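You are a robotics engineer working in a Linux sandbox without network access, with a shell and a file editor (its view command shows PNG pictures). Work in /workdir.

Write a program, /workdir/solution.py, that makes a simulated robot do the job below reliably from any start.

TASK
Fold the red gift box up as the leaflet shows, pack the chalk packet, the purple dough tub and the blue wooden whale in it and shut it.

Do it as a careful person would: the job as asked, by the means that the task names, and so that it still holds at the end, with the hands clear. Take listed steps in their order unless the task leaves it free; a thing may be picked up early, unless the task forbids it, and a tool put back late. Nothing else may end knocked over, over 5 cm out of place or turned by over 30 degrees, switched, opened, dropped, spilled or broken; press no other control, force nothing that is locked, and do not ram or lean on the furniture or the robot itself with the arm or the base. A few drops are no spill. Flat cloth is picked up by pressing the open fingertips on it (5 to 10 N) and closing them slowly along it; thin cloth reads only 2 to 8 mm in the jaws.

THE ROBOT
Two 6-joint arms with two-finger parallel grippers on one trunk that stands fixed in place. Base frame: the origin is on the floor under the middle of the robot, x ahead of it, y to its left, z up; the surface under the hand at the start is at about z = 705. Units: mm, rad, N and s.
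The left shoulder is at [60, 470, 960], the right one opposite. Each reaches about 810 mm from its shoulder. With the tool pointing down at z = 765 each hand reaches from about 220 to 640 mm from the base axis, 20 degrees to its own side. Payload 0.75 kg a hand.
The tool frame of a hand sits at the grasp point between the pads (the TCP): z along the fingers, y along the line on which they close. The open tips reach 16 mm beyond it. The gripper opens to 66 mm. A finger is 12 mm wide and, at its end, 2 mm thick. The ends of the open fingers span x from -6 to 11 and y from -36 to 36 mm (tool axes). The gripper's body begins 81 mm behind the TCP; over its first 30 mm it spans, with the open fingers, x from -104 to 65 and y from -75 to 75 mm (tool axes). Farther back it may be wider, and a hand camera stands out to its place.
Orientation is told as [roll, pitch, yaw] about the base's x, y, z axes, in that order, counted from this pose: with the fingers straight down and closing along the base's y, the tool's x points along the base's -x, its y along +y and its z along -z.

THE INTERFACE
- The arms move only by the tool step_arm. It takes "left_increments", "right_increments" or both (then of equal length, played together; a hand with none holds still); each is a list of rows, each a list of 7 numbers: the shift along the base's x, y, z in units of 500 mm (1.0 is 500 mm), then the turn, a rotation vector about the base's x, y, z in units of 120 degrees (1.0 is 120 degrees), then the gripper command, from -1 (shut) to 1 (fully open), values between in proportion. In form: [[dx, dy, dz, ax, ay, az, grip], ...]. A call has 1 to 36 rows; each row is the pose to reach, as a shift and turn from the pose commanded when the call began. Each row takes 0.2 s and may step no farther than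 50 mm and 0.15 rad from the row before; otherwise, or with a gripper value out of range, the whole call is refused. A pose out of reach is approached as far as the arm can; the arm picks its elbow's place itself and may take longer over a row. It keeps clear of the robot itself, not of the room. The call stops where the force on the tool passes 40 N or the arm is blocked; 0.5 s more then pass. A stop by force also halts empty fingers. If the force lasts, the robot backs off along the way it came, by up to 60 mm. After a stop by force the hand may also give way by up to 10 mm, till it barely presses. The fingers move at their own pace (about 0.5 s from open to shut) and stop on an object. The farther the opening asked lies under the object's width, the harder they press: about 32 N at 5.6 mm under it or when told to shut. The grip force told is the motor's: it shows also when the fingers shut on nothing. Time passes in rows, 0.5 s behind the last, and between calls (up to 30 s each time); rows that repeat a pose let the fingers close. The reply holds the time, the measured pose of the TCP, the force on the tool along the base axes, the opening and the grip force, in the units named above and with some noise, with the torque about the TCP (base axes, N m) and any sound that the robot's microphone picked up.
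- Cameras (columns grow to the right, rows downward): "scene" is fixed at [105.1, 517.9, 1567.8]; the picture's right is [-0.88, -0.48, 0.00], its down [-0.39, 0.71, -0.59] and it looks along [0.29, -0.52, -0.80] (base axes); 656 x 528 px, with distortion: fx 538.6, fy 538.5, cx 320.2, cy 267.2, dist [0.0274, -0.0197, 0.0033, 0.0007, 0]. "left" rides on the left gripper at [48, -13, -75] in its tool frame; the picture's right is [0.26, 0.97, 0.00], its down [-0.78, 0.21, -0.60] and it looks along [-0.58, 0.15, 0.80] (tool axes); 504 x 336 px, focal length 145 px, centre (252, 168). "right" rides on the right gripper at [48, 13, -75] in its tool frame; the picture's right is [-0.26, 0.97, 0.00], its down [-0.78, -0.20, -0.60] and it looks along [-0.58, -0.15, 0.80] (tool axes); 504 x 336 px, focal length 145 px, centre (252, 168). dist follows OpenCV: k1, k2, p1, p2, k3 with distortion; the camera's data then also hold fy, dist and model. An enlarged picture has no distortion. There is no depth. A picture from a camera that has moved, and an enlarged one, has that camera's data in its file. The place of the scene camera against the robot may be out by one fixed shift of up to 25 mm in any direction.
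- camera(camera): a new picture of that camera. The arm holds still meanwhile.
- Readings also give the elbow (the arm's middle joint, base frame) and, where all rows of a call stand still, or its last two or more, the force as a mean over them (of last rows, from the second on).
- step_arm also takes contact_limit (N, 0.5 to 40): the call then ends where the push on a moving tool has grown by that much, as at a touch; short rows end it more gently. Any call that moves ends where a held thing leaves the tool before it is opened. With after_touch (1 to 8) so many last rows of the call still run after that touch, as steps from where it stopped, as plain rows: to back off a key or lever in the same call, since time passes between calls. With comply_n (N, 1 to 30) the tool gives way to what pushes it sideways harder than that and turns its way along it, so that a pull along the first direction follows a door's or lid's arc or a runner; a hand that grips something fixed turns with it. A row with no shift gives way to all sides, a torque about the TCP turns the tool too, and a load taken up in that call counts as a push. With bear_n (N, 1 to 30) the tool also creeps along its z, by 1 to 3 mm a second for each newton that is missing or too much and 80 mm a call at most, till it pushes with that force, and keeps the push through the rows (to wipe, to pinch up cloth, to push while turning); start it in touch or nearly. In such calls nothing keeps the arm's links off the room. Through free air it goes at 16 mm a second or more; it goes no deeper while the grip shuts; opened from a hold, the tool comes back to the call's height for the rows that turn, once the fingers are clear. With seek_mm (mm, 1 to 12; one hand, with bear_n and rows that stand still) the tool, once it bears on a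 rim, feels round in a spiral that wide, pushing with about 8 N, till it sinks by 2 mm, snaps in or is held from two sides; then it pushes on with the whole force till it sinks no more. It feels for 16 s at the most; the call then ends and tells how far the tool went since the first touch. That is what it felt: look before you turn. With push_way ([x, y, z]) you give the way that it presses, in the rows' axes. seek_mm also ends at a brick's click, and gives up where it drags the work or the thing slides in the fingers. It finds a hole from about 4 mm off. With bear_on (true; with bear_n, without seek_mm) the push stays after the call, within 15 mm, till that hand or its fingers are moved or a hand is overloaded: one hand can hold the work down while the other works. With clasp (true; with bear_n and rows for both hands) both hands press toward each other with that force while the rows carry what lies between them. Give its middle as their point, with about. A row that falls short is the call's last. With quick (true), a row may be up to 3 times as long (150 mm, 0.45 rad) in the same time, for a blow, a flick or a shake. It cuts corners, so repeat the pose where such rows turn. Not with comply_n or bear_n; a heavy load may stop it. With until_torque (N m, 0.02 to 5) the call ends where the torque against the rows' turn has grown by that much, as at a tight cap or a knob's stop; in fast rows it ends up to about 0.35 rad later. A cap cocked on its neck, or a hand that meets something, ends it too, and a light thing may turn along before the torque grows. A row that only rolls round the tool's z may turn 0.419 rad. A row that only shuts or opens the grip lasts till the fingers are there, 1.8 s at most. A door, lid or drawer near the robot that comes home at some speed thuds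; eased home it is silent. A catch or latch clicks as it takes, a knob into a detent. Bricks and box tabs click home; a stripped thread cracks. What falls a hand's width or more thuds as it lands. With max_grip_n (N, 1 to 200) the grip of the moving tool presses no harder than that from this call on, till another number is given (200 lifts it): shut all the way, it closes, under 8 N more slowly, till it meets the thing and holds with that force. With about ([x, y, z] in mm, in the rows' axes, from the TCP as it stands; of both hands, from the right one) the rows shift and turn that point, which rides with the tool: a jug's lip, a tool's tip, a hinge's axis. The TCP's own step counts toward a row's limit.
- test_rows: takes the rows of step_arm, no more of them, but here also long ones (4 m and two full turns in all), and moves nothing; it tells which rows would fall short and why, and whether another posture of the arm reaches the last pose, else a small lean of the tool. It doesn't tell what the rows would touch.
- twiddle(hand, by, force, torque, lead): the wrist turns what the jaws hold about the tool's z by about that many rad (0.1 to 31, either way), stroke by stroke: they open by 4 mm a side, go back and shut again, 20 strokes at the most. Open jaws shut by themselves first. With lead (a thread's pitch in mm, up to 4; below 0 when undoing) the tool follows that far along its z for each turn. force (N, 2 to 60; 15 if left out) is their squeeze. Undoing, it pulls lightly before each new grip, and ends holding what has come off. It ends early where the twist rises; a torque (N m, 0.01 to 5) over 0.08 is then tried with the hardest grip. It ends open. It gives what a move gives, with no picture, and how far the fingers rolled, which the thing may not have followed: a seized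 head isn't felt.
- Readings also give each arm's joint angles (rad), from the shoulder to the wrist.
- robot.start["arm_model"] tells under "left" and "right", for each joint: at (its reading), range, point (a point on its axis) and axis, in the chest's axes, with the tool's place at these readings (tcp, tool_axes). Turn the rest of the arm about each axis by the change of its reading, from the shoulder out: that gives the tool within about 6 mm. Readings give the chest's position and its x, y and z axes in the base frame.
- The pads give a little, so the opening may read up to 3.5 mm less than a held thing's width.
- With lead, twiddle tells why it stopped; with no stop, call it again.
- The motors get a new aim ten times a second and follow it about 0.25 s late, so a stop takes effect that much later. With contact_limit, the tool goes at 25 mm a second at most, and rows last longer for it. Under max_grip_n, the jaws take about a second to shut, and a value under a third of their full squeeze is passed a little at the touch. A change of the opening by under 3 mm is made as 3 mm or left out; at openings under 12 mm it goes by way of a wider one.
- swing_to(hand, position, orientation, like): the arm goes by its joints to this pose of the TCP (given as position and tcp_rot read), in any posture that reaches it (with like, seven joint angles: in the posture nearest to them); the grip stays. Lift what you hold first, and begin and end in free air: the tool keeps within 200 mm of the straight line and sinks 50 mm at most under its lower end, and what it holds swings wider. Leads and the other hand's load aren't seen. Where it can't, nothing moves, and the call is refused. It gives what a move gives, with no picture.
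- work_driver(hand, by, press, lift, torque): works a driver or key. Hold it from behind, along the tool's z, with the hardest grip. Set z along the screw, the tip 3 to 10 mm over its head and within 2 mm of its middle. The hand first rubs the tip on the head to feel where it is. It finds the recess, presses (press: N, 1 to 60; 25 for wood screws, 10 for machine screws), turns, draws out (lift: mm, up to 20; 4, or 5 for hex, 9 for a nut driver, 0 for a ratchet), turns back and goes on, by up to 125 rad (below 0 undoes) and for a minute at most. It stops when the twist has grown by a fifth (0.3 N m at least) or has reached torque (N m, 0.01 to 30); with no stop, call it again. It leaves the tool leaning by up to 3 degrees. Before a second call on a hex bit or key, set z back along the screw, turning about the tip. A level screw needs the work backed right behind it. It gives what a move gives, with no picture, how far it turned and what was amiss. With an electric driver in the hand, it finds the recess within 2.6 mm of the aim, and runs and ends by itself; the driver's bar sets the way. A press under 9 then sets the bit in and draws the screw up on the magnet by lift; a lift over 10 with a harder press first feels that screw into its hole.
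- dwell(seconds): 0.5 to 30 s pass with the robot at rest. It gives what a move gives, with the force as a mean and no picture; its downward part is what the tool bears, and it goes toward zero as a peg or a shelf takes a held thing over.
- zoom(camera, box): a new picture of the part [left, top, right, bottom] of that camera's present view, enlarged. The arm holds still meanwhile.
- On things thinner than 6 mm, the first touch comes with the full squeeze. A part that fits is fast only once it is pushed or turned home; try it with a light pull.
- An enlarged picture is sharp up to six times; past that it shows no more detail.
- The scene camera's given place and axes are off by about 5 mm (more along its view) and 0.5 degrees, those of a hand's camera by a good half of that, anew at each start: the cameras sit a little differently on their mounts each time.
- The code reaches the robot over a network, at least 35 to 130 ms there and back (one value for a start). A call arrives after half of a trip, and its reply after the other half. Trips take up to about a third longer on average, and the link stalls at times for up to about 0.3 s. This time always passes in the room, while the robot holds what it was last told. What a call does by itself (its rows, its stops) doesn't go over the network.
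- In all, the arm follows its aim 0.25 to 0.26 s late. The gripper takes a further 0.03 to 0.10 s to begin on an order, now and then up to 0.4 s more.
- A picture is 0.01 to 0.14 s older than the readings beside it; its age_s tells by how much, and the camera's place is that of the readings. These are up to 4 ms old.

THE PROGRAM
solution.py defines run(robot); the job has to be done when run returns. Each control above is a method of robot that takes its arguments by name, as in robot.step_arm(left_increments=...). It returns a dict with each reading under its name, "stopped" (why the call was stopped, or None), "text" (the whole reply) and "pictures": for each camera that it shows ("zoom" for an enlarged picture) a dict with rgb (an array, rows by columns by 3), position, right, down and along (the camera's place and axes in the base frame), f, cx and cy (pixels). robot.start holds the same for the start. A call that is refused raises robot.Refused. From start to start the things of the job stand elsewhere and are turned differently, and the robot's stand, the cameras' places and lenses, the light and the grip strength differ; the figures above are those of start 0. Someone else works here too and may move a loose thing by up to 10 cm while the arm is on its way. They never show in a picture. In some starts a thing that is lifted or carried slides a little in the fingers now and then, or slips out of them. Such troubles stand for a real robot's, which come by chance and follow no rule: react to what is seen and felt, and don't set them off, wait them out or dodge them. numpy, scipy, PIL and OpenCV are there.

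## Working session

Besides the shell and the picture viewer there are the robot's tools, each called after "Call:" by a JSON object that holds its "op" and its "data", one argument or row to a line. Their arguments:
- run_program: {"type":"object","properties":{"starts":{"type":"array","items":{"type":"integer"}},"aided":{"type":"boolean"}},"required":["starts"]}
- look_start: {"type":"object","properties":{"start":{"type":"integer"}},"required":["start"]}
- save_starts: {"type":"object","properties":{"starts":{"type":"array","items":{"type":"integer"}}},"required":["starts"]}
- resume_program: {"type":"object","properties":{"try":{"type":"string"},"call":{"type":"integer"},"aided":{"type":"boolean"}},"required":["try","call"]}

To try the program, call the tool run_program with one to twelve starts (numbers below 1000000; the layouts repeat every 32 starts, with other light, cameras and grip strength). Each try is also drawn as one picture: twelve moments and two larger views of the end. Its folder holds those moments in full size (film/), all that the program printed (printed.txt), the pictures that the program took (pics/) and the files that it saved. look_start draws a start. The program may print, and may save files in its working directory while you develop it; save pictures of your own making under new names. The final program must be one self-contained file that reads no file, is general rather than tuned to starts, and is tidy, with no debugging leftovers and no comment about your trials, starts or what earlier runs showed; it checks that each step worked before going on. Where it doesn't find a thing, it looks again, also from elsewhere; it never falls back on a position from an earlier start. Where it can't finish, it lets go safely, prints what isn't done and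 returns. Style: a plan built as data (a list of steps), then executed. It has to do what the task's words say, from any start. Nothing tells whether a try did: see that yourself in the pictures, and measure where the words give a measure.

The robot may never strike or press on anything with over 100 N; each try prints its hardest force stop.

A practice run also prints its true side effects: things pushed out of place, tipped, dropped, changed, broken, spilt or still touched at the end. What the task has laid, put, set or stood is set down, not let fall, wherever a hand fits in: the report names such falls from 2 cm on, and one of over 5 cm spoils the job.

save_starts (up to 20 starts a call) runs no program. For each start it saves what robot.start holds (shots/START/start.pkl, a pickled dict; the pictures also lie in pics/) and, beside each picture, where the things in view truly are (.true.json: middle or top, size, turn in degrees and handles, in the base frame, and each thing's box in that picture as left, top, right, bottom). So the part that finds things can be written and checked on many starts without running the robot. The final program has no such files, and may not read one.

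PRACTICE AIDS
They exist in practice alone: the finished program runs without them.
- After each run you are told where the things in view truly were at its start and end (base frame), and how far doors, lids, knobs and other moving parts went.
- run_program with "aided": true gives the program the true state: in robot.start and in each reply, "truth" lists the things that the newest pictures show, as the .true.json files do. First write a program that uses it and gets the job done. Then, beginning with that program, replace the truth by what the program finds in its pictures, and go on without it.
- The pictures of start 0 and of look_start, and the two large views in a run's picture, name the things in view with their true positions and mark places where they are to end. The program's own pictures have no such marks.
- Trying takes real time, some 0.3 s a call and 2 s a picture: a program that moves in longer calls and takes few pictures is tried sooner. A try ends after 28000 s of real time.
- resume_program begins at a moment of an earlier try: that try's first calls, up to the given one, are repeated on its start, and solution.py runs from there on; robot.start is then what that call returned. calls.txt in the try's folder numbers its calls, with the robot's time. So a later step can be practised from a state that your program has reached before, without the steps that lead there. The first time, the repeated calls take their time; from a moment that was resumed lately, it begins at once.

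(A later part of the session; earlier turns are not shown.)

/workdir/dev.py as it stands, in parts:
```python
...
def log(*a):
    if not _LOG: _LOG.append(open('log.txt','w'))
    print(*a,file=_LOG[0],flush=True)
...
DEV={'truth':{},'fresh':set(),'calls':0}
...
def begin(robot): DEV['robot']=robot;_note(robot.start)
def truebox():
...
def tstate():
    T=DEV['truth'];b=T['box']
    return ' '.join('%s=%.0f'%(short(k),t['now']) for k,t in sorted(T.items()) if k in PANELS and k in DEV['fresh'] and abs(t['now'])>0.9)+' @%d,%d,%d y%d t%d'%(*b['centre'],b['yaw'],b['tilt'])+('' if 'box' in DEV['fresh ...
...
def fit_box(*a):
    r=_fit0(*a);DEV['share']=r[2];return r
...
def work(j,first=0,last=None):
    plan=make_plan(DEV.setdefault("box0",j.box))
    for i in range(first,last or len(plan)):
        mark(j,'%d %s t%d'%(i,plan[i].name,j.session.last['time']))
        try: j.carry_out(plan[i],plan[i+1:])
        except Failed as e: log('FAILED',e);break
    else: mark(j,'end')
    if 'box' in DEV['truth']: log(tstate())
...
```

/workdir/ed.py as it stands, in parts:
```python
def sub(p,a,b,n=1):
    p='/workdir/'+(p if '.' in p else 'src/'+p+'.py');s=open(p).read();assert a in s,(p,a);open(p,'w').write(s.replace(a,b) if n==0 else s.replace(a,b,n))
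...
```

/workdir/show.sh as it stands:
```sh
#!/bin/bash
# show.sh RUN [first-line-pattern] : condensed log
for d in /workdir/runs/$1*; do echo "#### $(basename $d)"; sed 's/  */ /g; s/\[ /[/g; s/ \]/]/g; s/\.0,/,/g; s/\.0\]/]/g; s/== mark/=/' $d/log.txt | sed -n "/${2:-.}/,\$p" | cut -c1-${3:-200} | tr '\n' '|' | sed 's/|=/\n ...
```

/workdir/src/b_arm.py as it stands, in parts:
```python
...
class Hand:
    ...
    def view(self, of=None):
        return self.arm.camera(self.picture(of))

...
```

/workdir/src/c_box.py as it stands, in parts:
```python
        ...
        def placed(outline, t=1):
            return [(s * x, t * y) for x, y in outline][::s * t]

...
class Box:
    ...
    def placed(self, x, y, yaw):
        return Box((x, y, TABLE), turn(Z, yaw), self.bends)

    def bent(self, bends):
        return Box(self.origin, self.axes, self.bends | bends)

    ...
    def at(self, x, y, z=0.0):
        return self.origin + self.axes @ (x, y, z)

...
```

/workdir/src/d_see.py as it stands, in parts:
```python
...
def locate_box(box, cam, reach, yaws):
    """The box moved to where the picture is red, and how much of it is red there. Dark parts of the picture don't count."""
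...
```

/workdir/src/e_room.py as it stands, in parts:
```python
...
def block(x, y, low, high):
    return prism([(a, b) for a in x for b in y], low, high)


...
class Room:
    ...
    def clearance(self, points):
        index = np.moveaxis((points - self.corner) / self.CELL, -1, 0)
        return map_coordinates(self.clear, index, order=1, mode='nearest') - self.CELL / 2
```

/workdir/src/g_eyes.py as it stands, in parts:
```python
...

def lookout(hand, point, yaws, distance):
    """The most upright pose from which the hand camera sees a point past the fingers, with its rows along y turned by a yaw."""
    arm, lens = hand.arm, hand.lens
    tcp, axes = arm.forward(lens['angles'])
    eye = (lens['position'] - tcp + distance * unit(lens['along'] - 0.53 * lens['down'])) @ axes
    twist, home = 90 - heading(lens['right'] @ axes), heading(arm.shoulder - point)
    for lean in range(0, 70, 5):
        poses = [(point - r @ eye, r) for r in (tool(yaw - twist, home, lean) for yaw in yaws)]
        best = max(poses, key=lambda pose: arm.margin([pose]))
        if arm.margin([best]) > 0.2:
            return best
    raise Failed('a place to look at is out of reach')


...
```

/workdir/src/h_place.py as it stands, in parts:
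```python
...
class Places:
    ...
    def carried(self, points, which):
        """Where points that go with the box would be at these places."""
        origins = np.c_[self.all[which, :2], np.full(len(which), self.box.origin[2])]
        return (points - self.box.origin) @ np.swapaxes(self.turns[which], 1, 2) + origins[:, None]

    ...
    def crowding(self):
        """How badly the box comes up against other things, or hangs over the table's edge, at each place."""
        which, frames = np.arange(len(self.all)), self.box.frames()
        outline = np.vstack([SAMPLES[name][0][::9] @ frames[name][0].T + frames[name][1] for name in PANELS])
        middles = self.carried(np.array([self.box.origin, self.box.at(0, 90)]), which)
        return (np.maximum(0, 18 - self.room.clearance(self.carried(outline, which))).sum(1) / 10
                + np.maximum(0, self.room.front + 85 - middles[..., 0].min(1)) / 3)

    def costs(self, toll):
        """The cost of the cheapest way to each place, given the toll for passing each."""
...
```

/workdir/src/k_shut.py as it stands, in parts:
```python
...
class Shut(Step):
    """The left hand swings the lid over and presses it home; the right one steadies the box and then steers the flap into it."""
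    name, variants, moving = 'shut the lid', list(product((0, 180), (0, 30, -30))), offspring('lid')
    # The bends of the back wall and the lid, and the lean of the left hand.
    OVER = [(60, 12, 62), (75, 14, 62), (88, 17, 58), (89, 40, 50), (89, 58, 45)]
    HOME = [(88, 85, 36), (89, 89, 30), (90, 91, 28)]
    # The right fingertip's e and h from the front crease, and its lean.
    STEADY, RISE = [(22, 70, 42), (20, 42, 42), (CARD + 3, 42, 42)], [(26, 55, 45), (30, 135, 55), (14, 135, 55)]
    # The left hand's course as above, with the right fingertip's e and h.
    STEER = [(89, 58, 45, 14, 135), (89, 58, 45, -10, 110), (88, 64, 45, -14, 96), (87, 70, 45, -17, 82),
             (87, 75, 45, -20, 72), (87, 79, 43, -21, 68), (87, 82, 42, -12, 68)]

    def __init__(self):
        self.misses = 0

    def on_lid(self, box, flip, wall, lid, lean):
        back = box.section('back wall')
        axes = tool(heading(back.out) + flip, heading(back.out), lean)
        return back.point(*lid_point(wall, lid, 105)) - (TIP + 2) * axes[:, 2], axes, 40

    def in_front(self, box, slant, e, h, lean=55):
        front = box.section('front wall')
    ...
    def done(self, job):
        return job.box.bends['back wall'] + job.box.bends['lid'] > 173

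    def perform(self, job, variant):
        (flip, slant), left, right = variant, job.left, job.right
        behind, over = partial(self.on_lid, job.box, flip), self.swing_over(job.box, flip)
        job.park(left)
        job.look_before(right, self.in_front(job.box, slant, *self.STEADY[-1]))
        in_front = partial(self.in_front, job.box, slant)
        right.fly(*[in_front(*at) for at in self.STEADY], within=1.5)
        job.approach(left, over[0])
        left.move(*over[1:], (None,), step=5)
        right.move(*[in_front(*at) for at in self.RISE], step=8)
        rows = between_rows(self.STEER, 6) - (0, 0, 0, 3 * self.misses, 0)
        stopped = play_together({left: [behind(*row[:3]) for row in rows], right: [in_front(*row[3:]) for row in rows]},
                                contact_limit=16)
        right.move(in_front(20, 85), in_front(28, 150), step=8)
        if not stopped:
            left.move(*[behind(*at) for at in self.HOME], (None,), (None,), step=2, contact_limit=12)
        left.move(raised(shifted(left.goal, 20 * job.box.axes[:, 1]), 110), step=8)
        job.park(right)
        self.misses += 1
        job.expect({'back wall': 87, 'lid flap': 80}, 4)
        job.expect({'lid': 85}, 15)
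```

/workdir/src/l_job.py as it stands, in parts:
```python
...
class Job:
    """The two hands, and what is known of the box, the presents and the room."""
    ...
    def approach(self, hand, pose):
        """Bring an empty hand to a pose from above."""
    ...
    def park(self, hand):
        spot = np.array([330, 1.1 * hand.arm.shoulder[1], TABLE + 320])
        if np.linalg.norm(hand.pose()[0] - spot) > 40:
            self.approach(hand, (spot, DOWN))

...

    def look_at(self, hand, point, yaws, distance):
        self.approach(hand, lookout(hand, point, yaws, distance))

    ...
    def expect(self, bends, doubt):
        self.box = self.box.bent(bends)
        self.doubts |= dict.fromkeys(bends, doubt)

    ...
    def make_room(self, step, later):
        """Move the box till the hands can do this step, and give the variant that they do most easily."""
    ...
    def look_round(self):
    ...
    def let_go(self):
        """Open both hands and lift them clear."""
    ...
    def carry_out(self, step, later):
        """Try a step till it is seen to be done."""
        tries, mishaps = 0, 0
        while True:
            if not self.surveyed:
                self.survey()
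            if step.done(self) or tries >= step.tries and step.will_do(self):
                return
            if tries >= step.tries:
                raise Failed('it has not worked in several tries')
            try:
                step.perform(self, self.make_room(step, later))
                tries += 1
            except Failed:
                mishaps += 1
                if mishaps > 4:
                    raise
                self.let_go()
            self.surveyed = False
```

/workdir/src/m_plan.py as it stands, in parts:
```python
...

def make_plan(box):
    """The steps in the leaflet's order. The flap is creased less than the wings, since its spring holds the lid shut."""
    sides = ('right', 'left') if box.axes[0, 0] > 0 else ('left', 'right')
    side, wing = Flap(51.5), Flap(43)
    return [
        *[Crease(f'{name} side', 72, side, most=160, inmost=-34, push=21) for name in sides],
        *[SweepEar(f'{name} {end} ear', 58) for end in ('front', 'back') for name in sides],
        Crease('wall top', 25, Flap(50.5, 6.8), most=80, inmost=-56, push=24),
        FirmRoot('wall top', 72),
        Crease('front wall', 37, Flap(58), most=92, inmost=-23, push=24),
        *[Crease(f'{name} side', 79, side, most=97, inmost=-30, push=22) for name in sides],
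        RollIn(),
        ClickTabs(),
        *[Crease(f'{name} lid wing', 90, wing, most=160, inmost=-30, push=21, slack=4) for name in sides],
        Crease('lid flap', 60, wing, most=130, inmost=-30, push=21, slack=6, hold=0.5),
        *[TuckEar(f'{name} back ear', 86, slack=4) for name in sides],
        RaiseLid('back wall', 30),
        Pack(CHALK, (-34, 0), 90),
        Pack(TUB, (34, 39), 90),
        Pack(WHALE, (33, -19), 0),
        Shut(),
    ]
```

```bash
cd /workdir && python3 - <<'E'
from ed import *
sub('src/h_place.py','''        middles = self.carried(np.array([self.box.origin, self.box.at(0, 90)]), which)
        return (np.maximum(0, 18 - self.room.clearance(self.carried(outline, which))).sum(1) / 10
                + np.maximum(0, self.room.front + 85 - middles[..., 0].min(1)) / 3)''','''        middles = self.carried(np.array([self.box.origin, self.box.at(0, 90)]), which)
        corners = self.carried(self.box.corners(['floor'])[0], which)
        return (np.maximum(0, 18 - self.room.clearance(self.carried(outline, which))).sum(1) / 10
                + np.maximum(0, self.room.front + 85 - middles[..., 0].min(1)) / 3
                + np.maximum(0, self.room.front + 10 - corners[..., 0].min(1)) / 12)''')
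sub('src/g_eyes.py','def lookout(hand, point, yaws, distance):','def lookout(hand, point, yaws, distance, least_lean=0):')
sub('src/g_eyes.py','for lean in range(0, 70, 5):','for lean in range(least_lean, 70, 5):')
sub('src/l_job.py','''    def look_at(self, hand, point, yaws, distance):
        self.approach(hand, lookout(hand, point, yaws, distance))''','''    def look_at(self, hand, point, yaws, distance, least_lean=0):
        self.approach(hand, lookout(hand, point, yaws, distance, least_lean))''')
sub('src/l_job.py','''            try:
                step.perform(self, self.make_room(step, later))
                tries += 1
            except Failed:
                mishaps += 1
                if mishaps > 4:
                    raise
                self.let_go()
            self.surveyed = False
''','''            try:
                variant = self.make_room(step, later)
                self.surveyed = False
                step.perform(self, variant)
                tries += 1
            except Failed:
                mishaps, self.surveyed = mishaps + 1, False
                if mishaps > 4:
                    raise
                self.let_go()
''')
sub('src/k_shut.py','''        self.misses += 1
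        job.expect({'back wall': 87, 'lid flap': 80}, 4)
        job.expect({'lid': 85}, 15)
''','''        self.misses += 1
        self.inspect(job)

    def inspect(self, job):
        """See from the side, by its outline, how far the lid stands open."""
        middle, fits = job.box.at(0, 0, 60), []
        job.look_at(job.left, middle, (0, 90, 180, -90), 320, 45)
        cam = job.left.view(middle + block((-150, 150), (-150, 150), -60, 90))
        for bends in self.STATES:
            box = job.box.bent(dict(zip(('back wall', 'lid', 'lid flap'), bends)))
            box = locate_box(box, cam, 60, box.yaw + np.arange(-15, 16, 5))[0]
            fits.append(fit_box(box, cam, [4, 4, 2, 0.3, 0.3, 1.5], {}))
        box, _, share = max(fits, key=lambda fit: fit[2])
        job.box = box.placed(*box.origin[:2], box.yaw)
        job.expect({name: box.bends[name] for name in ('back wall', 'lid')}, 4)
        self.shut = job.surveyed = box is fits[0][0] and share > 0.6
''')
sub('src/k_shut.py','''        self.misses = 0
''','''        self.misses, self.shut = 0, False
''')
sub('src/k_shut.py','''        return job.box.bends['back wall'] + job.box.bends['lid'] > 173''','''        return self.shut''')
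sub('src/k_shut.py','''(87, 82, 42, -12, 68)]
''','''(87, 82, 42, -12, 68)]
    # The bends of the back wall, the lid and its flap when shut, and when more and more open.
    STATES = [(88, 92, 88), (86, 82, 92), (85, 73, 85), (82, 64, 75), (78, 57, 75), (70, 45, 75)]
''')
E
cat >> dev.py <<'E'
_insp0=Shut.inspect
def _insp(s,j):
    global fit_box
    keep,got=fit_box,[]
    def spy(box,cam,*a): r=keep(box,cam,*a);got.append((r[2],cam));return r
    prior=j.box;fit_box=spy
    try: _insp0(s,j)
    finally: fit_box=keep
    T=truebox() if 'box' in DEV['truth'] else None;os.makedirs('looks',exist_ok=True)
    pickle.dump(dict(cam={k:v for k,v in got[0][1].items() if k not in('red','dark')},truth=T and T.__dict__,prior=prior.__dict__,got=j.box.__dict__,kind='I'),open('looks/I%03d.pkl'%DEV['calls'],'wb'))
    log(' inspect',DEV['calls'],*['%.2f'%g[0] for g in got],s.shut,T and tstate())
Shut.inspect=_insp
E
sed -i 's/^def make_plan/def make_plan/' src/m_plan.py
cat > full.py <<'E'
def run(robot):
    begin(robot);j=Job(robot)
    try: j.look_round()
    except Failed as e: log('FAILED',e);return
    work(j)
    j.let_go();j.park(j.left)
E
./mk.sh full.py; time python3 sim.py
```

```text
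4 452,304/-17 >492,504/-17 0 1 2 3 4 5 6 7 8 9 10 11 12 >592,384/42 13 14 15 16 17 >452,324/162 ('left', 1, 0, 120) 18 >477,169/-17 19 20 21 22 5s
10 322,358/-157 0 >382,378/172 1:0.6 >322,378/-172 2 >362,378/172 3 4 5 6 7 8 9 >402,398/172 10 11 12 13 14 15 16 17 >382,378/172 ('left', 1, 0, 120) 18:0.6 >345,219/-22.. 19 20 21 22 4s
15 510,236/151 >490,496/151 0 1 2 3 4 5 6 7 8 9 10 11 12 >590,496/136 13 14 15 16 17 >450,336/166 ('left', 1, 0, 120) 18 >463,139/-13 19 20 21 22 5s
18 313,164/-148 0 >393,164/166 >373,164/-178 1 2 3 4 5 6 7 8 9 10 11 12 >313,304/-163 13 >313,344/-163 14 15 16 17 >313,584/-148.. >313,604/-133.. >333,44/-13 ('right', -1, 0, 0) 18 19 20 21 22 7s
22 469,270/5 >449,310/5 0 1 2 3 4 5 6 7 8 9 10 11 12 >429,370/-9 13 14 15 16 17 >469,330/170 ('left', 1, 0, 120) 18:0.6 >429,172/-9 19 20 21 22 6s
28 316,415/-150 0 >396,355/179 1 >356,355/179 2 3 4 5 6 7 8 9 >396,395/179 10 11 12 13 14 15 16 17 >396,375/164 ('left', 1, 0, 120) 18:0.6 >385,179/14 19 20 21 22 3s
29 506,296/-6 >426,296/-6 0 1 2 3 4 5 6 7 8 9 10 11 12 >366,56/-6 13 14 15 16 17 ('right', -1, 35, 0) 18 19 20 21 22 1s
5 445,165/-174 >405,205/-174 0 1 2 3 4 5 6 7 8 9 10 11 12 >445,85/20.. 13 14 15 16 17 >365,25/-9 ('right', 1, 0, 0) 18 19 20 21 22 3s
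real	0m34.717s
user	0m33.545s
sys	0m1.152s
```

Call:
{"op": "run_program", "data": {
  "starts": [21,6,10,13,4,27],
  "aided": true
}}

```text
start 21: the program ran to its end; ended at 285 s after 162 calls; force stops 0; side effects: none; picture: runs/079_start21/film.png
truly, at the start (base frame, mm): red gift box middle [464.0, 389.0, 706.0], turned 176.0 degrees; chalk packet middle [569.0, -102.0, 720.0], turned -81.0 degrees; red gift box inside top [464.0, 388.0, 708.0], turned 176.0 degrees; purple dough tub middle [484.0, -118.0, 725.0], turned -86.0 degrees; blue wooden whale middle [400.0, -109.0, 720.0], turned -94.0 degrees; tray of presents middle [483.0, -108.0, 712.0], turned -86.0 degrees; red gift box lid middle [451.0, 191.0, 706.0], turned to 0.0 degrees (shut 90.0, open 0.0); red gift box right lid wing middle [344.0, 195.0, 706.0], turned to 0.0 degrees (shut 90.0, open 0.0); red gift box back wall middle [457.0, 287.0, 706.0], turned to -0.0 degrees (shut 90.0, open 0.0); red gift box lid flap middle [444.0, 98.0, 706.0], turned to 0.0 degrees (shut 90.0, open 0.0); red gift box right back ear middle [341.0, 296.0, 706.0], turned to 0.0 degrees (shut 90.0, open 0.0); red gift box left lid wing middle [557.0, 180.0, 706.0], turned to 0.0 degrees (shut 90.0, open 0.0); red gift box left back ear middle [574.0, 280.0, 706.0], turned to 0.0 degrees (shut 90.0, open 0.0); red gift box right side middle [348.0, 397.0, 706.0], turned to 0.0 degrees (shut 90.0, open 0.0); middle birch drawer middle [481.0, -178.0, 591.0], slid to 0.0 (shut 0.0, open 304.0); blue cylinder block middle [708.0, -93.0, 724.0], turned -73.0 degrees
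truly, at the end (base frame, mm): red gift box middle [396.0, 397.0, 707.0], turned -177.0 degrees; chalk packet middle [569.0, -102.0, 720.0], turned -81.0 degrees; red gift box inside top [396.0, 395.0, 708.0], turned -177.0 degrees; purple dough tub middle [484.0, -118.0, 725.0], turned -86.0 degrees; blue wooden whale middle [400.0, -109.0, 720.0], turned -94.0 degrees; red gift box right front ear middle [273.0, 492.0, 707.0], turned to 0.2 degrees (shut 90.0, open 0.0); red gift box wall top middle [388.0, 528.0, 707.0], turned to -0.1 degrees (shut 90.0, open 0.0); red gift box front wall middle [390.0, 499.0, 707.0], turned to 0.2 degrees (shut 90.0, open 0.0); red gift box inner wall middle [387.0, 556.0, 707.0], turned to -0.1 degrees (shut 90.0, open 0.0); red gift box right side middle [279.0, 390.0, 707.0], turned to 0.3 degrees (shut 90.0, open 0.0); red gift box left front ear middle [507.0, 506.0, 711.0], turned to -0.1 degrees (shut 90.0, open 0.0); red gift box left side middle [513.0, 403.0, 711.0], turned to 9.5 degrees (shut 90.0, open 0.0); red gift box right back ear middle [285.0, 288.0, 707.0], turned to 0.3 degrees (shut 90.0, open 0.0); red gift box back wall middle [402.0, 295.0, 707.0], turned to -0.0 degrees (shut 90.0, open 0.0); red gift box left back ear middle [518.0, 302.0, 711.0], turned to 0.1 degrees (shut 90.0, open 0.0); glockenspiel mallet middle [612.0, -370.0, 713.0], turned -90.0 degrees
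truly, parts that move: red gift box lid turns from 90 (shut) to 0 (open) degrees: 0 at the start, -0.1 to 0 on the way, -0 at the end; red gift box right lid wing turns from 90 (shut) to 0 (open) degrees: 0 at the start, 0 to 0 on the way, -0 at the end; red gift box back wall turns from 90 (shut) to 0 (open) degrees: -0 at the start, -0 to 0.2 on the way, -0 at the end; red gift box lid flap turns from 90 (shut) to 0 (open) degrees: 0 at the start, 0 to 0 on the way, 0 at the end; red gift box right back ear turns from 90 (shut) to 0 (open) degrees: 0 at the start, 0 to 0.4 on the way, 0.3 at the end; red gift box left lid wing turns from 90 (shut) to 0 (open) degrees: 0 at the start, 0 to 0.1 on the way, 0.1 at the end; red gift box left back ear turns from 90 (shut) to 0 (open) degrees: 0 at the start, 0 to 0.1 on the way, 0.1 at the end; red gift box right side turns from 90 (shut) to 0 (open) degrees: 0 at the start, 0 to 0.3 on the way, 0.3 at the end

start 6: the program ran to its end; ended at 286 s after 170 calls; force stops 0; side effects: none; picture: runs/079_start6/film.png
truly, at the start (base frame, mm): red gift box middle [481.0, 361.0, 706.0], turned -170.0 degrees; chalk packet middle [570.0, -90.0, 720.0], turned -94.0 degrees; red gift box inside top [481.0, 360.0, 708.0], turned -170.0 degrees; purple dough tub middle [483.0, -87.0, 725.0], turned -99.0 degrees; blue wooden whale middle [403.0, -59.0, 720.0], turned -107.0 degrees; tray of presents middle [485.0, -77.0, 712.0], turned -99.0 degrees; red gift box back wall middle [499.0, 260.0, 706.0], turned to -0.0 degrees (shut 90.0, open 0.0); red gift box right side middle [366.0, 341.0, 706.0], turned to 0.0 degrees (shut 90.0, open 0.0); red gift box right back ear middle [383.0,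 241.0, 706.0], turned to 0.0 degrees (shut 90.0, open 0.0); red gift box front wall middle [464.0, 462.0, 706.0], turned to -0.0 degrees (shut 90.0, open 0.0); red gift box right front ear middle [348.0, 442.0, 706.0], turned to -0.0 degrees (shut 90.0, open 0.0); red gift box left side middle [597.0, 381.0, 706.0], turned to 0.0 degrees (shut 90.0, open 0.0); red gift box lid middle [515.0, 165.0, 706.0], turned to 0.0 degrees (shut 90.0, open 0.0); red gift box left back ear middle [614.0, 281.0, 706.0], turned to 0.0 degrees (shut 90.0, open 0.0); red gift box wall top middle [459.0, 490.0, 706.0], turned to -0.0 degrees (shut 90.0, open 0.0); red gift box right lid wing middle [411.0, 144.0, 706.0], turned to 0.0 degrees (shut 90.0, open 0.0)
truly, at the end (base frame, mm): red gift box middle [449.0, 355.0, 707.0], turned -165.0 degrees; chalk packet middle [570.0, -90.0, 720.0], turned -94.0 degrees; red gift box inside top [450.0, 353.0, 708.0], turned -165.0 degrees; purple dough tub middle [483.0, -87.0, 725.0], turned -99.0 degrees; blue wooden whale middle [403.0, -59.0, 720.0], turned -107.0 degrees; red gift box inner wall middle [408.0, 509.0, 707.0], turned to -0.0 degrees (shut 90.0, open 0.0); red gift box wall top middle [416.0, 482.0, 707.0], turned to -0.1 degrees (shut 90.0, open 0.0); red gift box right front ear middle [310.0, 424.0, 707.0], turned to 0.3 degrees (shut 90.0, open 0.0); red gift box front wall middle [423.0, 454.0, 707.0], turned to 0.3 degrees (shut 90.0, open 0.0); red gift box left front ear middle [531.0, 483.0, 722.0], turned to -0.0 degrees (shut 90.0, open 0.0); red gift box right side middle [336.0, 325.0, 707.0], turned to 0.2 degrees (shut 90.0, open 0.0); red gift box left side middle [557.0, 384.0, 722.0], turned to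 37.4 degrees (shut 90.0, open 0.0); red gift box right back ear middle [362.0, 227.0, 707.0], turned to 0.2 degrees (shut 90.0, open 0.0); red gift box back wall middle [475.0, 256.0, 707.0], turned to -0.0 degrees (shut 90.0, open 0.0); sponge middle [635.0, -535.0, 721.0]; red gift box left back ear middle [583.0, 285.0, 722.0], turned to 0.0 degrees (shut 90.0, open 0.0)
truly, parts that move: red gift box back wall turns from 90 (shut) to 0 (open) degrees: -0 at the start, -0 to 0.1 on the way, -0 at the end; red gift box right side turns from 90 (shut) to 0 (open) degrees: 0 at the start, 0 to 0.3 on the way, 0.2 at the end; red gift box right back ear turns from 90 (shut) to 0 (open) degrees: 0 at the start, 0 to 0.3 on the way, 0.2 at the end; red gift box front wall turns from 90 (shut) to 0 (open) degrees: -0 at the start, -0 to 0.4 on the way, 0.3 at the end; red gift box right front ear turns from 90 (shut) to 0 (open) degrees: -0 at the start, -0 to 0.4 on the way, 0.3 at the end; red gift box left side turns from 90 (shut) to 0 (open) degrees: 0 at the start, 0 to 74.4 on the way, 37.4 at the end; red gift box lid turns from 90 (shut) to 0 (open) degrees: 0 at the start, -0.1 to 0 on the way, 0 at the end; red gift box left back ear turns from 90 (shut) to 0 (open) degrees: 0 at the start, 0 to 0.1 on the way, 0 at the end

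start 10: the program ran to its end; ended at 787 s after 470 calls; force stops 1, the hardest at 40 N; side effects: none; picture: runs/079_start10/film.png
truly, at the start (base frame, mm): red gift box middle [314.0, 355.0, 706.0], turned -158.0 degrees; chalk packet middle [242.0, -60.0, 720.0], turned 103.0 degrees; red gift box inside top [315.0, 353.0, 708.0], turned -158.0 degrees; purple dough tub middle [326.0, -38.0, 725.0], turned 98.0 degrees; blue wooden whale middle [411.0, -42.0, 720.0], turned 90.0 degrees; tray of presents middle [327.0, -48.0, 712.0], turned 98.0 degrees; red gift box right lid wing middle [292.0, 127.0, 706.0], turned to 0.0 degrees (shut 90.0, open 0.0); red gift box lid flap middle [424.0, 85.0, 706.0], turned to 0.0 degrees (shut 90.0, open 0.0); red gift box lid middle [389.0, 170.0, 706.0], turned to 0.0 degrees (shut 90.0, open 0.0); red gift box right back ear middle [244.0, 216.0, 706.0], turned to 0.0 degrees (shut 90.0, open 0.0); gift box leaflet middle [616.0, 423.0, 838.0], turned -81.0 degrees; red gift box left front ear middle [384.0, 494.0, 706.0], turned to -0.0 degrees (shut 90.0, open 0.0); red gift box left side middle [422.0, 399.0, 706.0], turned to 0.0 degrees (shut 90.0, open 0.0); red gift box back wall middle [352.0, 260.0, 706.0], turned to -0.0 degrees (shut 90.0, open 0.0); red gift box front wall middle [275.0, 450.0, 706.0], turned to -0.0 degrees (shut 90.0, open 0.0); blue stacking ring middle [535.0, 80.0, 714.0], turned -90.0 degrees
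truly, at the end (base frame, mm): red gift box middle [351.0, 352.0, 707.0], turned -152.0 degrees; chalk packet middle [241.0, -64.0, 720.0], turned 101.0 degrees; red gift box inside top [352.0, 350.0, 708.0], turned -152.0 degrees; purple dough tub middle [326.0, -43.0, 725.0], turned 97.0 degrees; blue wooden whale middle [410.0, -49.0, 720.0], turned 89.0 degrees; red gift box left front ear middle [378.0, 459.0, 740.0], turned to 72.7 degrees (shut 90.0, open 0.0); red gift box inner wall middle [279.0, 490.0, 720.0], turned to 32.2 degrees (shut 90.0, open 0.0); red gift box right front ear middle [250.0, 395.0, 736.0], turned to 64.6 degrees (shut 90.0, open 0.0); red gift box wall top middle [290.0, 468.0, 707.0], turned to 0.2 degrees (shut 90.0, open 0.0); red gift box front wall middle [304.0, 442.0, 707.0], turned to -0.3 degrees (shut 90.0, open 0.0); red gift box left side middle [440.0, 398.0, 731.0], turned to 71.0 degrees (shut 90.0, open 0.0); sponge middle [485.0, -535.0, 721.0]; red gift box right side middle [267.0, 307.0, 732.0], turned to 81.2 degrees (shut 90.0, open 0.0); red gift box left back ear middle [455.0, 315.0, 740.0], turned to 73.9 degrees (shut 90.0, open 0.0); dial middle [485.0, -710.0, 753.0], turned to 0.0 degrees (shut 0.0, open 355.0); glockenspiel mallet middle [462.0, -320.0, 713.0], turned -90.0 degrees
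truly, parts that move: red gift box right lid wing turns from 90 (shut) to 0 (open) degrees: 0 at the start, 0 to 0.2 on the way, 0.2 at the end; red gift box lid flap turns from 90 (shut) to 0 (open) degrees: 0 at the start, 0 to 0 on the way, 0 at the end; red gift box lid turns from 90 (shut) to 0 (open) degrees: 0 at the start, -0.2 to 0.2 on the way, 0 at the end; red gift box right back ear turns from 90 (shut) to 0 (open) degrees: 0 at the start, -20.9 to 139.3 on the way, 76.6 at the end; red gift box left front ear turns from 90 (shut) to 0 (open) degrees: -0 at the start, -27.9 to 135.8 on the way, 72.7 at the end; red gift box left side turns from 90 (shut) to 0 (open) degrees: 0 at the start, 0 to 146.5 on the way, 71 at the end; red gift box back wall turns from 90 (shut) to 0 (open) degrees: -0 at the start, -0.4 to 0.2 on the way, 0.1 at the end; red gift box front wall turns from 90 (shut) to 0 (open) degrees: -0 at the start, -0.3 to 0.5 on the way, -0.3 at the end

start 13: the program ran to its end; ended at 336 s after 203 calls; force stops 0; side effects: none; picture: runs/079_start13/film.png
truly, at the start (base frame, mm): red gift box middle [520.0, 326.0, 706.0], turned 168.0 degrees; chalk packet middle [618.0, -125.0, 720.0], turned -88.0 degrees; red gift box inside top [520.0, 324.0, 708.0], turned 168.0 degrees; purple dough tub middle [531.0, -131.0, 725.0], turned -93.0 degrees; blue wooden whale middle [449.0, -111.0, 720.0], turned -101.0 degrees; red gift box right back ear middle [385.0, 250.0, 706.0], turned to 0.0 degrees (shut 90.0, open 0.0); red gift box right lid wing middle [374.0, 150.0, 706.0], turned to 0.0 degrees (shut 90.0, open 0.0); red gift box right side middle [405.0, 350.0, 706.0], turned to 0.0 degrees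 (shut 90.0, open 0.0); red gift box back wall middle [499.0, 226.0, 706.0], turned to -0.0 degrees (shut 90.0, open 0.0); red gift box lid middle [479.0, 131.0, 706.0], turned to -0.0 degrees (shut 90.0, open 0.0); red gift box lid flap middle [460.0, 41.0, 706.0], turned to 0.0 degrees (shut 90.0, open 0.0); tray of presents middle [532.0, -121.0, 712.0], turned -93.0 degrees; red gift box right front ear middle [426.0, 450.0, 706.0], turned to -0.0 degrees (shut 90.0, open 0.0); red gift box front wall middle [541.0, 426.0, 706.0], turned to -0.0 degrees (shut 90.0, open 0.0); red gift box left back ear middle [614.0, 203.0, 706.0], turned to 0.0 degrees (shut 90.0, open 0.0); red gift box left lid wing middle [583.0, 106.0, 706.0], turned to 0.0 degrees (shut 90.0, open 0.0)
truly, at the end (base frame, mm): red gift box middle [444.0, 495.0, 707.0], turned 170.0 degrees; chalk packet middle [618.0, -125.0, 720.0], turned -88.0 degrees; red gift box inside top [444.0, 493.0, 708.0], turned 170.0 degrees; purple dough tub middle [531.0, -131.0, 725.0], turned -93.0 degrees; blue wooden whale middle [449.0, -111.0, 720.0], turned -101.0 degrees; red gift box right side middle [329.0, 515.0, 707.0], turned to 0.4 degrees (shut 90.0, open 0.0); red gift box right back ear middle [312.0, 415.0, 707.0], turned to 0.3 degrees (shut 90.0, open 0.0); red gift box right front ear middle [347.0, 616.0, 707.0], turned to 0.3 degrees (shut 90.0, open 0.0); red gift box back wall middle [427.0, 394.0, 707.0], turned to -0.0 degrees (shut 90.0, open 0.0); red gift box front wall middle [462.0, 596.0, 707.0], turned to 0.1 degrees (shut 90.0, open 0.0); red gift box wall top middle [467.0, 624.0, 707.0], turned to -0.1 degrees (shut 90.0, open 0.0); red gift box right lid wing middle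 [305.0, 314.0, 707.0], turned to 0.1 degrees (shut 90.0, open 0.0); red gift box inner wall middle [472.0, 652.0, 707.0], turned to -0.0 degrees (shut 90.0, open 0.0); red gift box left side middle [554.0, 476.0, 723.0], turned to 39.8 degrees (shut 90.0, open 0.0); red gift box lid middle [411.0, 299.0, 707.0], turned to -0.0 degrees (shut 90.0, open 0.0); red gift box left back ear middle [537.0, 376.0, 723.0], turned to 0.3 degrees (shut 90.0, open 0.0)
truly, parts that move: red gift box right back ear turns from 90 (shut) to 0 (open) degrees: 0 at the start, 0 to 0.4 on the way, 0.3 at the end; red gift box right lid wing turns from 90 (shut) to 0 (open) degrees: 0 at the start, 0 to 0.1 on the way, 0.1 at the end; red gift box right side turns from 90 (shut) to 0 (open) degrees: 0 at the start, 0 to 0.4 on the way, 0.4 at the end; red gift box back wall turns from 90 (shut) to 0 (open) degrees: -0 at the start, -0 to 0.2 on the way, -0 at the end; red gift box lid turns from 90 (shut) to 0 (open) degrees: -0 at the start, -0.1 to -0 on the way, -0 at the end; red gift box lid flap turns from 90 (shut) to 0 (open) degrees: 0 at the start, 0 to 0 on the way, 0 at the end; red gift box right front ear turns from 90 (shut) to 0 (open) degrees: -0 at the start, -0 to 0.3 on the way, 0.3 at the end; red gift box front wall turns from 90 (shut) to 0 (open) degrees: -0 at the start, -0 to 0.6 on the way, 0.1 at the end

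start 4: the program ran to its end; ended at 845 s after 477 calls; force stops 0; side effects: none; picture: runs/079_start4/film.png
truly, at the start (base frame, mm): red gift box middle [451.0, 312.0, 706.0], turned -17.0 degrees; chalk packet middle [596.0, -128.0, 720.0], turned -86.0 degrees; red gift box inside top [451.0, 313.0, 708.0], turned -17.0 degrees; purple dough tub middle [510.0, -137.0, 725.0], turned -91.0 degrees; blue wooden whale middle [427.0, -120.0, 720.0], turned -99.0 degrees; red gift box wall top middle [412.0, 186.0, 706.0], turned to -0.0 degrees (shut 90.0, open 0.0); red gift box inner wall middle [403.0, 159.0, 706.0], turned to -0.0 degrees (shut 90.0, open 0.0); red gift box front wall middle [421.0, 214.0, 706.0], turned to -0.0 degrees (shut 90.0, open 0.0); red gift box left front ear middle [309.0, 248.0, 706.0], turned to -0.0 degrees (shut 90.0, open 0.0); red gift box right front ear middle [532.0, 179.0, 706.0], turned to -0.0 degrees (shut 90.0, open 0.0); red gift box left side middle [339.0, 346.0, 706.0], turned to -0.0 degrees (shut 90.0, open 0.0); tray of presents middle [510.0, -127.0, 712.0], turned -91.0 degrees; red gift box right side middle [563.0, 277.0, 706.0], turned to 0.0 degrees (shut 90.0, open 0.0); red gift box back wall middle [481.0, 409.0, 706.0], turned to -0.0 degrees (shut 90.0, open 0.0); red gift box left back ear middle [369.0, 443.0, 706.0], turned to 0.0 degrees (shut 90.0, open 0.0); red gift box right back ear middle [593.0, 374.0, 706.0], turned to 0.0 degrees (shut 90.0, open 0.0)
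truly, at the end (base frame, mm): red gift box middle [465.0, 514.0, 707.0], turned -179.0 degrees; chalk packet middle [596.0, -128.0, 720.0], turned -86.0 degrees; red gift box inside top [465.0, 513.0, 708.0], turned -179.0 degrees; purple dough tub middle [510.0, -137.0, 725.0], turned -91.0 degrees; blue wooden whale middle [427.0, -120.0, 720.0], turned -99.0 degrees; red gift box right side middle [365.0, 512.0, 731.0], turned to 69.8 degrees (shut 90.0, open 0.0); red gift box right front ear middle [389.0, 595.0, 740.0], turned to 72.2 degrees (shut 90.0, open 0.0); red gift box right back ear middle [392.0, 431.0, 740.0], turned to 73.1 degrees (shut 90.0, open 0.0); red gift box inner wall middle [462.0, 632.0, 763.0], turned to 42.9 degrees (shut 90.0, open 0.0); red gift box wall top middle [462.0, 636.0, 736.0], turned to 30.2 degrees (shut 90.0, open 0.0); red gift box front wall middle [463.0, 613.0, 720.0], turned to 30.5 degrees (shut 90.0, open 0.0); red gift box left front ear middle [534.0, 595.0, 738.0], turned to 78.2 degrees (shut 90.0, open 0.0); red gift box back wall middle [468.0, 412.0, 707.0], turned to -0.0 degrees (shut 90.0, open 0.0); red gift box left back ear middle [538.0, 437.0, 738.0], turned to 78.2 degrees (shut 90.0, open 0.0); red gift box left side middle [563.0, 517.0, 731.0], turned to 75.3 degrees (shut 90.0, open 0.0); red gift box right lid wing middle [364.0, 309.0, 707.0], turned to 0.3 degrees (shut 90.0, open 0.0)
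truly, parts that move: red gift box wall top turns from 90 (shut) to 0 (open) degrees: -0 at the start, -1.8 to 59 on the way, 30.2 at the end; red gift box inner wall turns from 90 (shut) to 0 (open) degrees: -0 at the start, -0 to 78.4 on the way, 42.9 at the end; red gift box front wall turns from 90 (shut) to 0 (open) degrees: -0 at the start, -0.9 to 64.5 on the way, 30.5 at the end; red gift box left front ear turns from 90 (shut) to 0 (open) degrees: -0 at the start, -14.8 to 141.1 on the way, 78.2 at the end; red gift box right front ear turns from 90 (shut) to 0 (open) degrees: -0 at the start, -10.8 to 133.2 on the way, 72.2 at the end; red gift box left side turns from 90 (shut) to 0 (open) degrees: -0 at the start, -0 to 143.2 on the way, 75.3 at the end; red gift box right side turns from 90 (shut) to 0 (open) degrees: 0 at the start, 0 to 139.8 on the way, 69.8 at the end; red gift box back wall turns from 90 (shut) to 0 (open) degrees: -0 at the start, -1 to 0.3 on the way, -0 at the end

start 27: the program ran to its end; ended at 1443 s after 754 calls; force stops 4, the hardest at 51 N; side effects: gift tray was pushed out of place; picture: runs/079_start27/film.png
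truly, at the start (base frame, mm): red gift box middle [463.0, 394.0, 706.0], turned -179.0 degrees; chalk packet middle [521.0, -107.0, 720.0], turned -94.0 degrees; red gift box inside top [463.0, 393.0, 708.0], turned -179.0 degrees; purple dough tub middle [435.0, -104.0, 725.0], turned -99.0 degrees; blue wooden whale middle [355.0, -77.0, 720.0], turned -107.0 degrees; red gift box right back ear middle [349.0, 290.0, 706.0], turned to 0.0 degrees (shut 90.0, open 0.0); red gift box right lid wing middle [361.0, 190.0, 706.0], turned to 0.0 degrees (shut 90.0, open 0.0); red gift box back wall middle [465.0, 292.0, 706.0], turned to -0.0 degrees (shut 90.0, open 0.0); red gift box lid middle [467.0, 195.0, 706.0], turned to 0.0 degrees (shut 90.0, open 0.0); red gift box right side middle [346.0, 392.0, 706.0], turned to 0.0 degrees (shut 90.0, open 0.0); tray of presents middle [436.0, -94.0, 712.0], turned -99.0 degrees; red gift box lid flap middle [469.0, 103.0, 706.0], turned to 0.0 degrees (shut 90.0, open 0.0); red gift box left lid wing middle [574.0, 194.0, 706.0], turned to 0.0 degrees (shut 90.0, open 0.0); red gift box left back ear middle [582.0, 295.0, 706.0], turned to 0.0 degrees (shut 90.0, open 0.0); red gift box left side middle [581.0, 397.0, 706.0], turned to 0.0 degrees (shut 90.0, open 0.0); red gift box right front ear middle [344.0, 494.0, 706.0], turned to -0.0 degrees (shut 90.0, open 0.0)
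truly, at the end (base frame, mm): red gift box middle [495.0, 470.0, 706.0], turned -171.0 degrees; chalk packet middle [525.0, -218.0, 720.0], turned -89.0 degrees; red gift box inside top [495.0, 468.0, 708.0], turned -171.0 degrees; purple dough tub middle [439.0, -220.0, 725.0], turned -95.0 degrees; blue wooden whale middle [357.0, -199.0, 720.0], turned -102.0 degrees; red gift box right front ear middle [416.0, 539.0, 736.0], turned to 76.4 degrees (shut 90.0, open 0.0); red gift box right side middle [400.0, 455.0, 732.0], turned to 81.6 degrees (shut 90.0, open 0.0); red gift box inner wall middle [480.0, 568.0, 763.0], turned to 56.0 degrees (shut 90.0, open 0.0); red gift box right back ear middle [440.0, 380.0, 736.0], turned to 75.9 degrees (shut 90.0, open 0.0); red gift box front wall middle [480.0, 565.0, 723.0], turned to 39.6 degrees (shut 90.0, open 0.0); red gift box left front ear middle [556.0, 561.0, 741.0], turned to 75.2 degrees (shut 90.0, open 0.0); red gift box back wall middle [510.0, 369.0, 707.0], turned to 0.0 degrees (shut 90.0, open 0.0); red gift box left back ear middle [579.0, 406.0, 741.0], turned to 85.1 degrees (shut 90.0, open 0.0); red gift box left side middle [594.0, 485.0, 730.0], turned to 68.8 degrees (shut 90.0, open 0.0); glockenspiel mallet middle [562.0, -401.0, 713.0], turned -91.0 degrees; sponge middle [585.0, -585.0, 721.0]
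truly, parts that move: red gift box right back ear turns from 90 (shut) to 0 (open) degrees: 0 at the start, -22 to 139.6 on the way, 75.9 at the end; red gift box right lid wing turns from 90 (shut) to 0 (open) degrees: 0 at the start, 0 to 157.5 on the way, 94.2 at the end; red gift box back wall turns from 90 (shut) to 0 (open) degrees: -0 at the start, -0.9 to 5.3 on the way, 0 at the end; red gift box lid turns from 90 (shut) to 0 (open) degrees: 0 at the start, -1.1 to 0.2 on the way, -0 at the end; red gift box right side turns from 90 (shut) to 0 (open) degrees: 0 at the start, 0 to 145.6 on the way, 81.6 at the end; red gift box lid flap turns from 90 (shut) to 0 (open) degrees: 0 at the start, 0 to 150.9 on the way, 84 at the end; red gift box left lid wing turns from 90 (shut) to 0 (open) degrees: 0 at the start, 0 to 158.3 on the way, 94.6 at the end; red gift box left back ear turns from 90 (shut) to 0 (open) degrees: 0 at the start, -5.3 to 142.3 on the way, 85.1 at the end
```

```bash
cd /workdir; ./show.sh 079_start21 . 120 | cut -c1-1300; ./show.sh 079_start6 . 120 | cut -c1-1400; ./show.sh 079_start13 . 120 | cut -c1-1400
```

```text
#### 079_start21
 S 38 0.97 481,390/176 [17 1 -1] | f 61 pdt 260 (array([490., -122.]), 0) (array([-6., 4., 15.]), -86, 0)| f 64 pdt 200 (array([490., -123.]), 0) (array([-6., 5., 15.]), -86, 0)| f 64 cp 125 (array([576., -108.]), 98) (array([-7., 6., 10.]), -81, 0)| f 64 pdt 125 (array([490., -123.]), 0) (array([-6., 5., 15.]), -86, 0)| f 64 bww 125 (array([405., -111.]), 264) (array([-5., 2., 10.]), -94, 0)
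= 65 0 fold the left side t99| try 1 ease 0.8 0.0 48.0| l 68 0.96 480,388/176 [16 -1 -2] | S 77 0.97 479,393/177 [17 1 -1] ls=5/4 lfe=0/? lbe=-2/0 | try 1 ease 0.9 5.0 53.0| l 80 0.96 478,391/177 [16 -1 -1] | S 91 0.94 465,395/178 [17 2 -1] ls=7/6 lfe=1/-0 lbe=-2/0 | try 1 ease 1.2 7.0 55.0| l 94 0.96 464,392/178 [16 -1 -1] | S 105 0.89 453,395/179 [17 2 -1] ls=10/8 lfe=4/-0 lbe=-3/0 | try 1 ease 1.4 10.0 58.0| l 108 0.98 452,393/179 [16 0 -1] | S 119 0.88 445,397/-178 [17 2 -1] ls=8/8 lfe=4/? lbe=-2/0 | try 1 ease 1.4 8.0 56.0| l 122 0.95 444,395/-178 [16 0 -1] | S 133 0.85 435,398/-178 [17 1 -1] ls=10/9 lfe=1/-0 lbe=-2/0 | try 1 ease 1.3 10.0 58.0| l 136 0.96 434,396/-178 [16 0 -1] | S 147 0.83 422,399/-177 [17 1 -1] ls=10/9 lfe=3/-0 lbe=-3/0 | try 1 ease 1.1 10.0 58.0| l 150 0.98 422,397/-177 [17 -1 0] | S 161 0.86 413,397/-176 [17 1 -1] ls=10/10 lfe=1/? lbe=-3/0 |FAILED it has not worked in several tries|ls=10 @396,397,707 y-177 t0| MISHAP 161 None|
#### 079_start6
 S 38 0.98 473,374/-170 [-7 13 -1] | f 61 pdt 260 (array([476., -85.]), 0) (array([6., -2., 15.]), -99, 0)| f 64 pdt 200 (array([476., -84.]), 0) (array([6., -3., 15.]), -99, 0)| f 64 cp 125 (array([564., -87.]), 87) (array([6., -3., 10.]), -94, 0)| f 64 pdt 125 (array([476., -84.]), 0) (array([6., -3., 15.]), -99, 0)| f 64 bww 125 (array([396., -55.]), 253) (array([7., -4., 10.]), -107, 0)
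= 65 0 fold the left side t100| try 1 ease 1.1 0.0 48.0| l 68 0.98 470,374/-170 [-10 13 -1] | S 79 0.97 471,374/-169 [-8 13 -1] ls=3/2 lfe=1/? lbe=-2/0 | try 1 ease 1.1 3.0 51.0| l 82 0.97 468,373/-170 [-10 12 0] | S 93 0.98 461,374/-168 [-8 14 -1] ls=5/5 lfe=1/? lbe=-2/0 | try 1 ease 1.3 5.0 53.0| l 96 0.90 459,372/-169 [-10 12 0] | S 107 0.95 455,374/-169 [-7 13 -1] ls=8/8 lfe=2/? lbe=-2/0 | try 1 ease 1.3 8.0 56.0| l 110 0.93 454,373/-169 [-8 13 1] | S 121 0.96 453,370/-167 [-8 13 -1] ls=8/8 lfe=1/? lbe=-2/0 | try 1 ease 1.4 8.0 56.0| l 124 0.89 452,370/-168 [-9 13 1] | S 135 0.96 451,369/-166 [-8 13 -1] ls=9/8 lfe=2/? lbe=-3/0 | try 1 ease 1.5 9.0 57.0| l 138 0.90 450,368/-167 [-9 13 1] | call 144 step_arm row 3 the held thing left the tool; C=M | S 149 0.82 440,367/-165 [-8 13 -1] ls=23/23 lfe=1/-0 lbe=-3/0 | S 152 0.90 440,367/-165 [-8 13 -1] ls=21/23 lbe=-3/0 | try 1 ease 1.4 21.0 84.0| l 155 0.88 438,366/-165 [-9 13 0] lbe=-0/0 | S 166 0.88 441,367/-165 [-8 13 0] ls=33/37 lfe=2/-0 lbe=-5/0 | S 169 0.90 441,367/-165 [-8 13 -1] ls=34/37 lfe=2/-0 lbe=-0/0 |FAILED it has not worked in several tries|ls=37 @449,355,707 y-165 t0| MISHAP 169 None|
#### 079_start13
 S 38 0.89 528,332/167 [9 7 -1] | f 67 pdt 260 (array([535., -133.]), 0) (array([-4., 2., 15.]), -93, 0)| f 70 pdt 200 (array([534., -133.]), 0) (array([-3., 2., 15.]), -93, 0)| f 70 cp 125 (array([621., -128.]), 92) (array([-3., 3., 10.]), -88, 0)| f 70 pdt 125 (array([534., -133.]), 0) (array([-3., 2., 15.]), -93, 0)| f 70 bww 125 (array([450., -112.]), 257) (array([-1., 1., 10.]), -101, 0)
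= 71 0 fold the left side t106| move [528. 333. 168.] [488. 493. 168.] 9| l 74 0.75 527,331/167 [7 6 0] | S 84 0.79 497,476/168 [7 7 0] | try -1 ease 0.7 0.0 48.0| l 87 0.89 494,477/168 [5 7 0] | S 98 0.81 500,474/168 [8 7 -1] ls=0/0 lfe=1/? lbe=-1/0 | move [500. 475. 169.] [480. 515. 169.] 3| l 101 0.76 498,473/168 [6 5 -1] | S 109 0.80 485,503/169 [7 7 -1] | try -1 ease 1.1 0.0 48.0| l 112 0.89 483,503/169 [5 7 -1] | S 123 0.80 485,502/169 [7 7 -1] ls=1/0 lfe=0/? lbe=-1/0 | try -1 ease 1.0 1.0 49.0| l 126 0.90 482,502/169 [5 7 -1] | S 137 0.82 482,502/169 [7 7 -1] ls=3/2 lfe=1/? lbe=-1/0 | try -1 ease 1.1 3.0 51.0| l 140 0.89 480,502/169 [5 7 -1] | S 151 0.80 474,503/169 [7 7 -1] ls=6/6 lfe=2/0 lbe=-2/0 | try -1 ease 1.1 6.0 54.0| l 154 0.88 472,503/169 [5 7 -1] | S 165 0.78 464,503/169 [7 7 -1] ls=11/12 lfe=2/0 lbe=-1/0 | try -1 ease 1.1 11.0 71.0| l 168 0.89 461,503/169 [5 7 -1] | S 179 0.75 REJECT 461,503/169 [14 9 -1] ls=24/24 lfe=2/0 lbe=-1/0 | S 182 0.75 454,501/169 [7 6 -2] ls=22/24 lfe=3/0 lbe=-3/0 | S 185 0.80 453,500/169 [6 6 0] ls=21/24 lfe=4/0 lbe=-4/0 | try -1 ease 0.8 21.0 84.0| l 188 0.89 452,501/169 [5 6 -1] ls=19/24 lbe=-4/0 | call 194 step_arm row 3 the held thing left the tool; C=M | S 199 0.77 REJECT 452,501/169 [8 6 -1] ls=39/40 lfe=3/0 lbe=-4/0 | S 202 0.72 451,501/169 [7 6 -2] ls=38/40 lfe=2/0 lbe=-1/0 |FAILED it has not worked in several tries|ls=40 @4
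```

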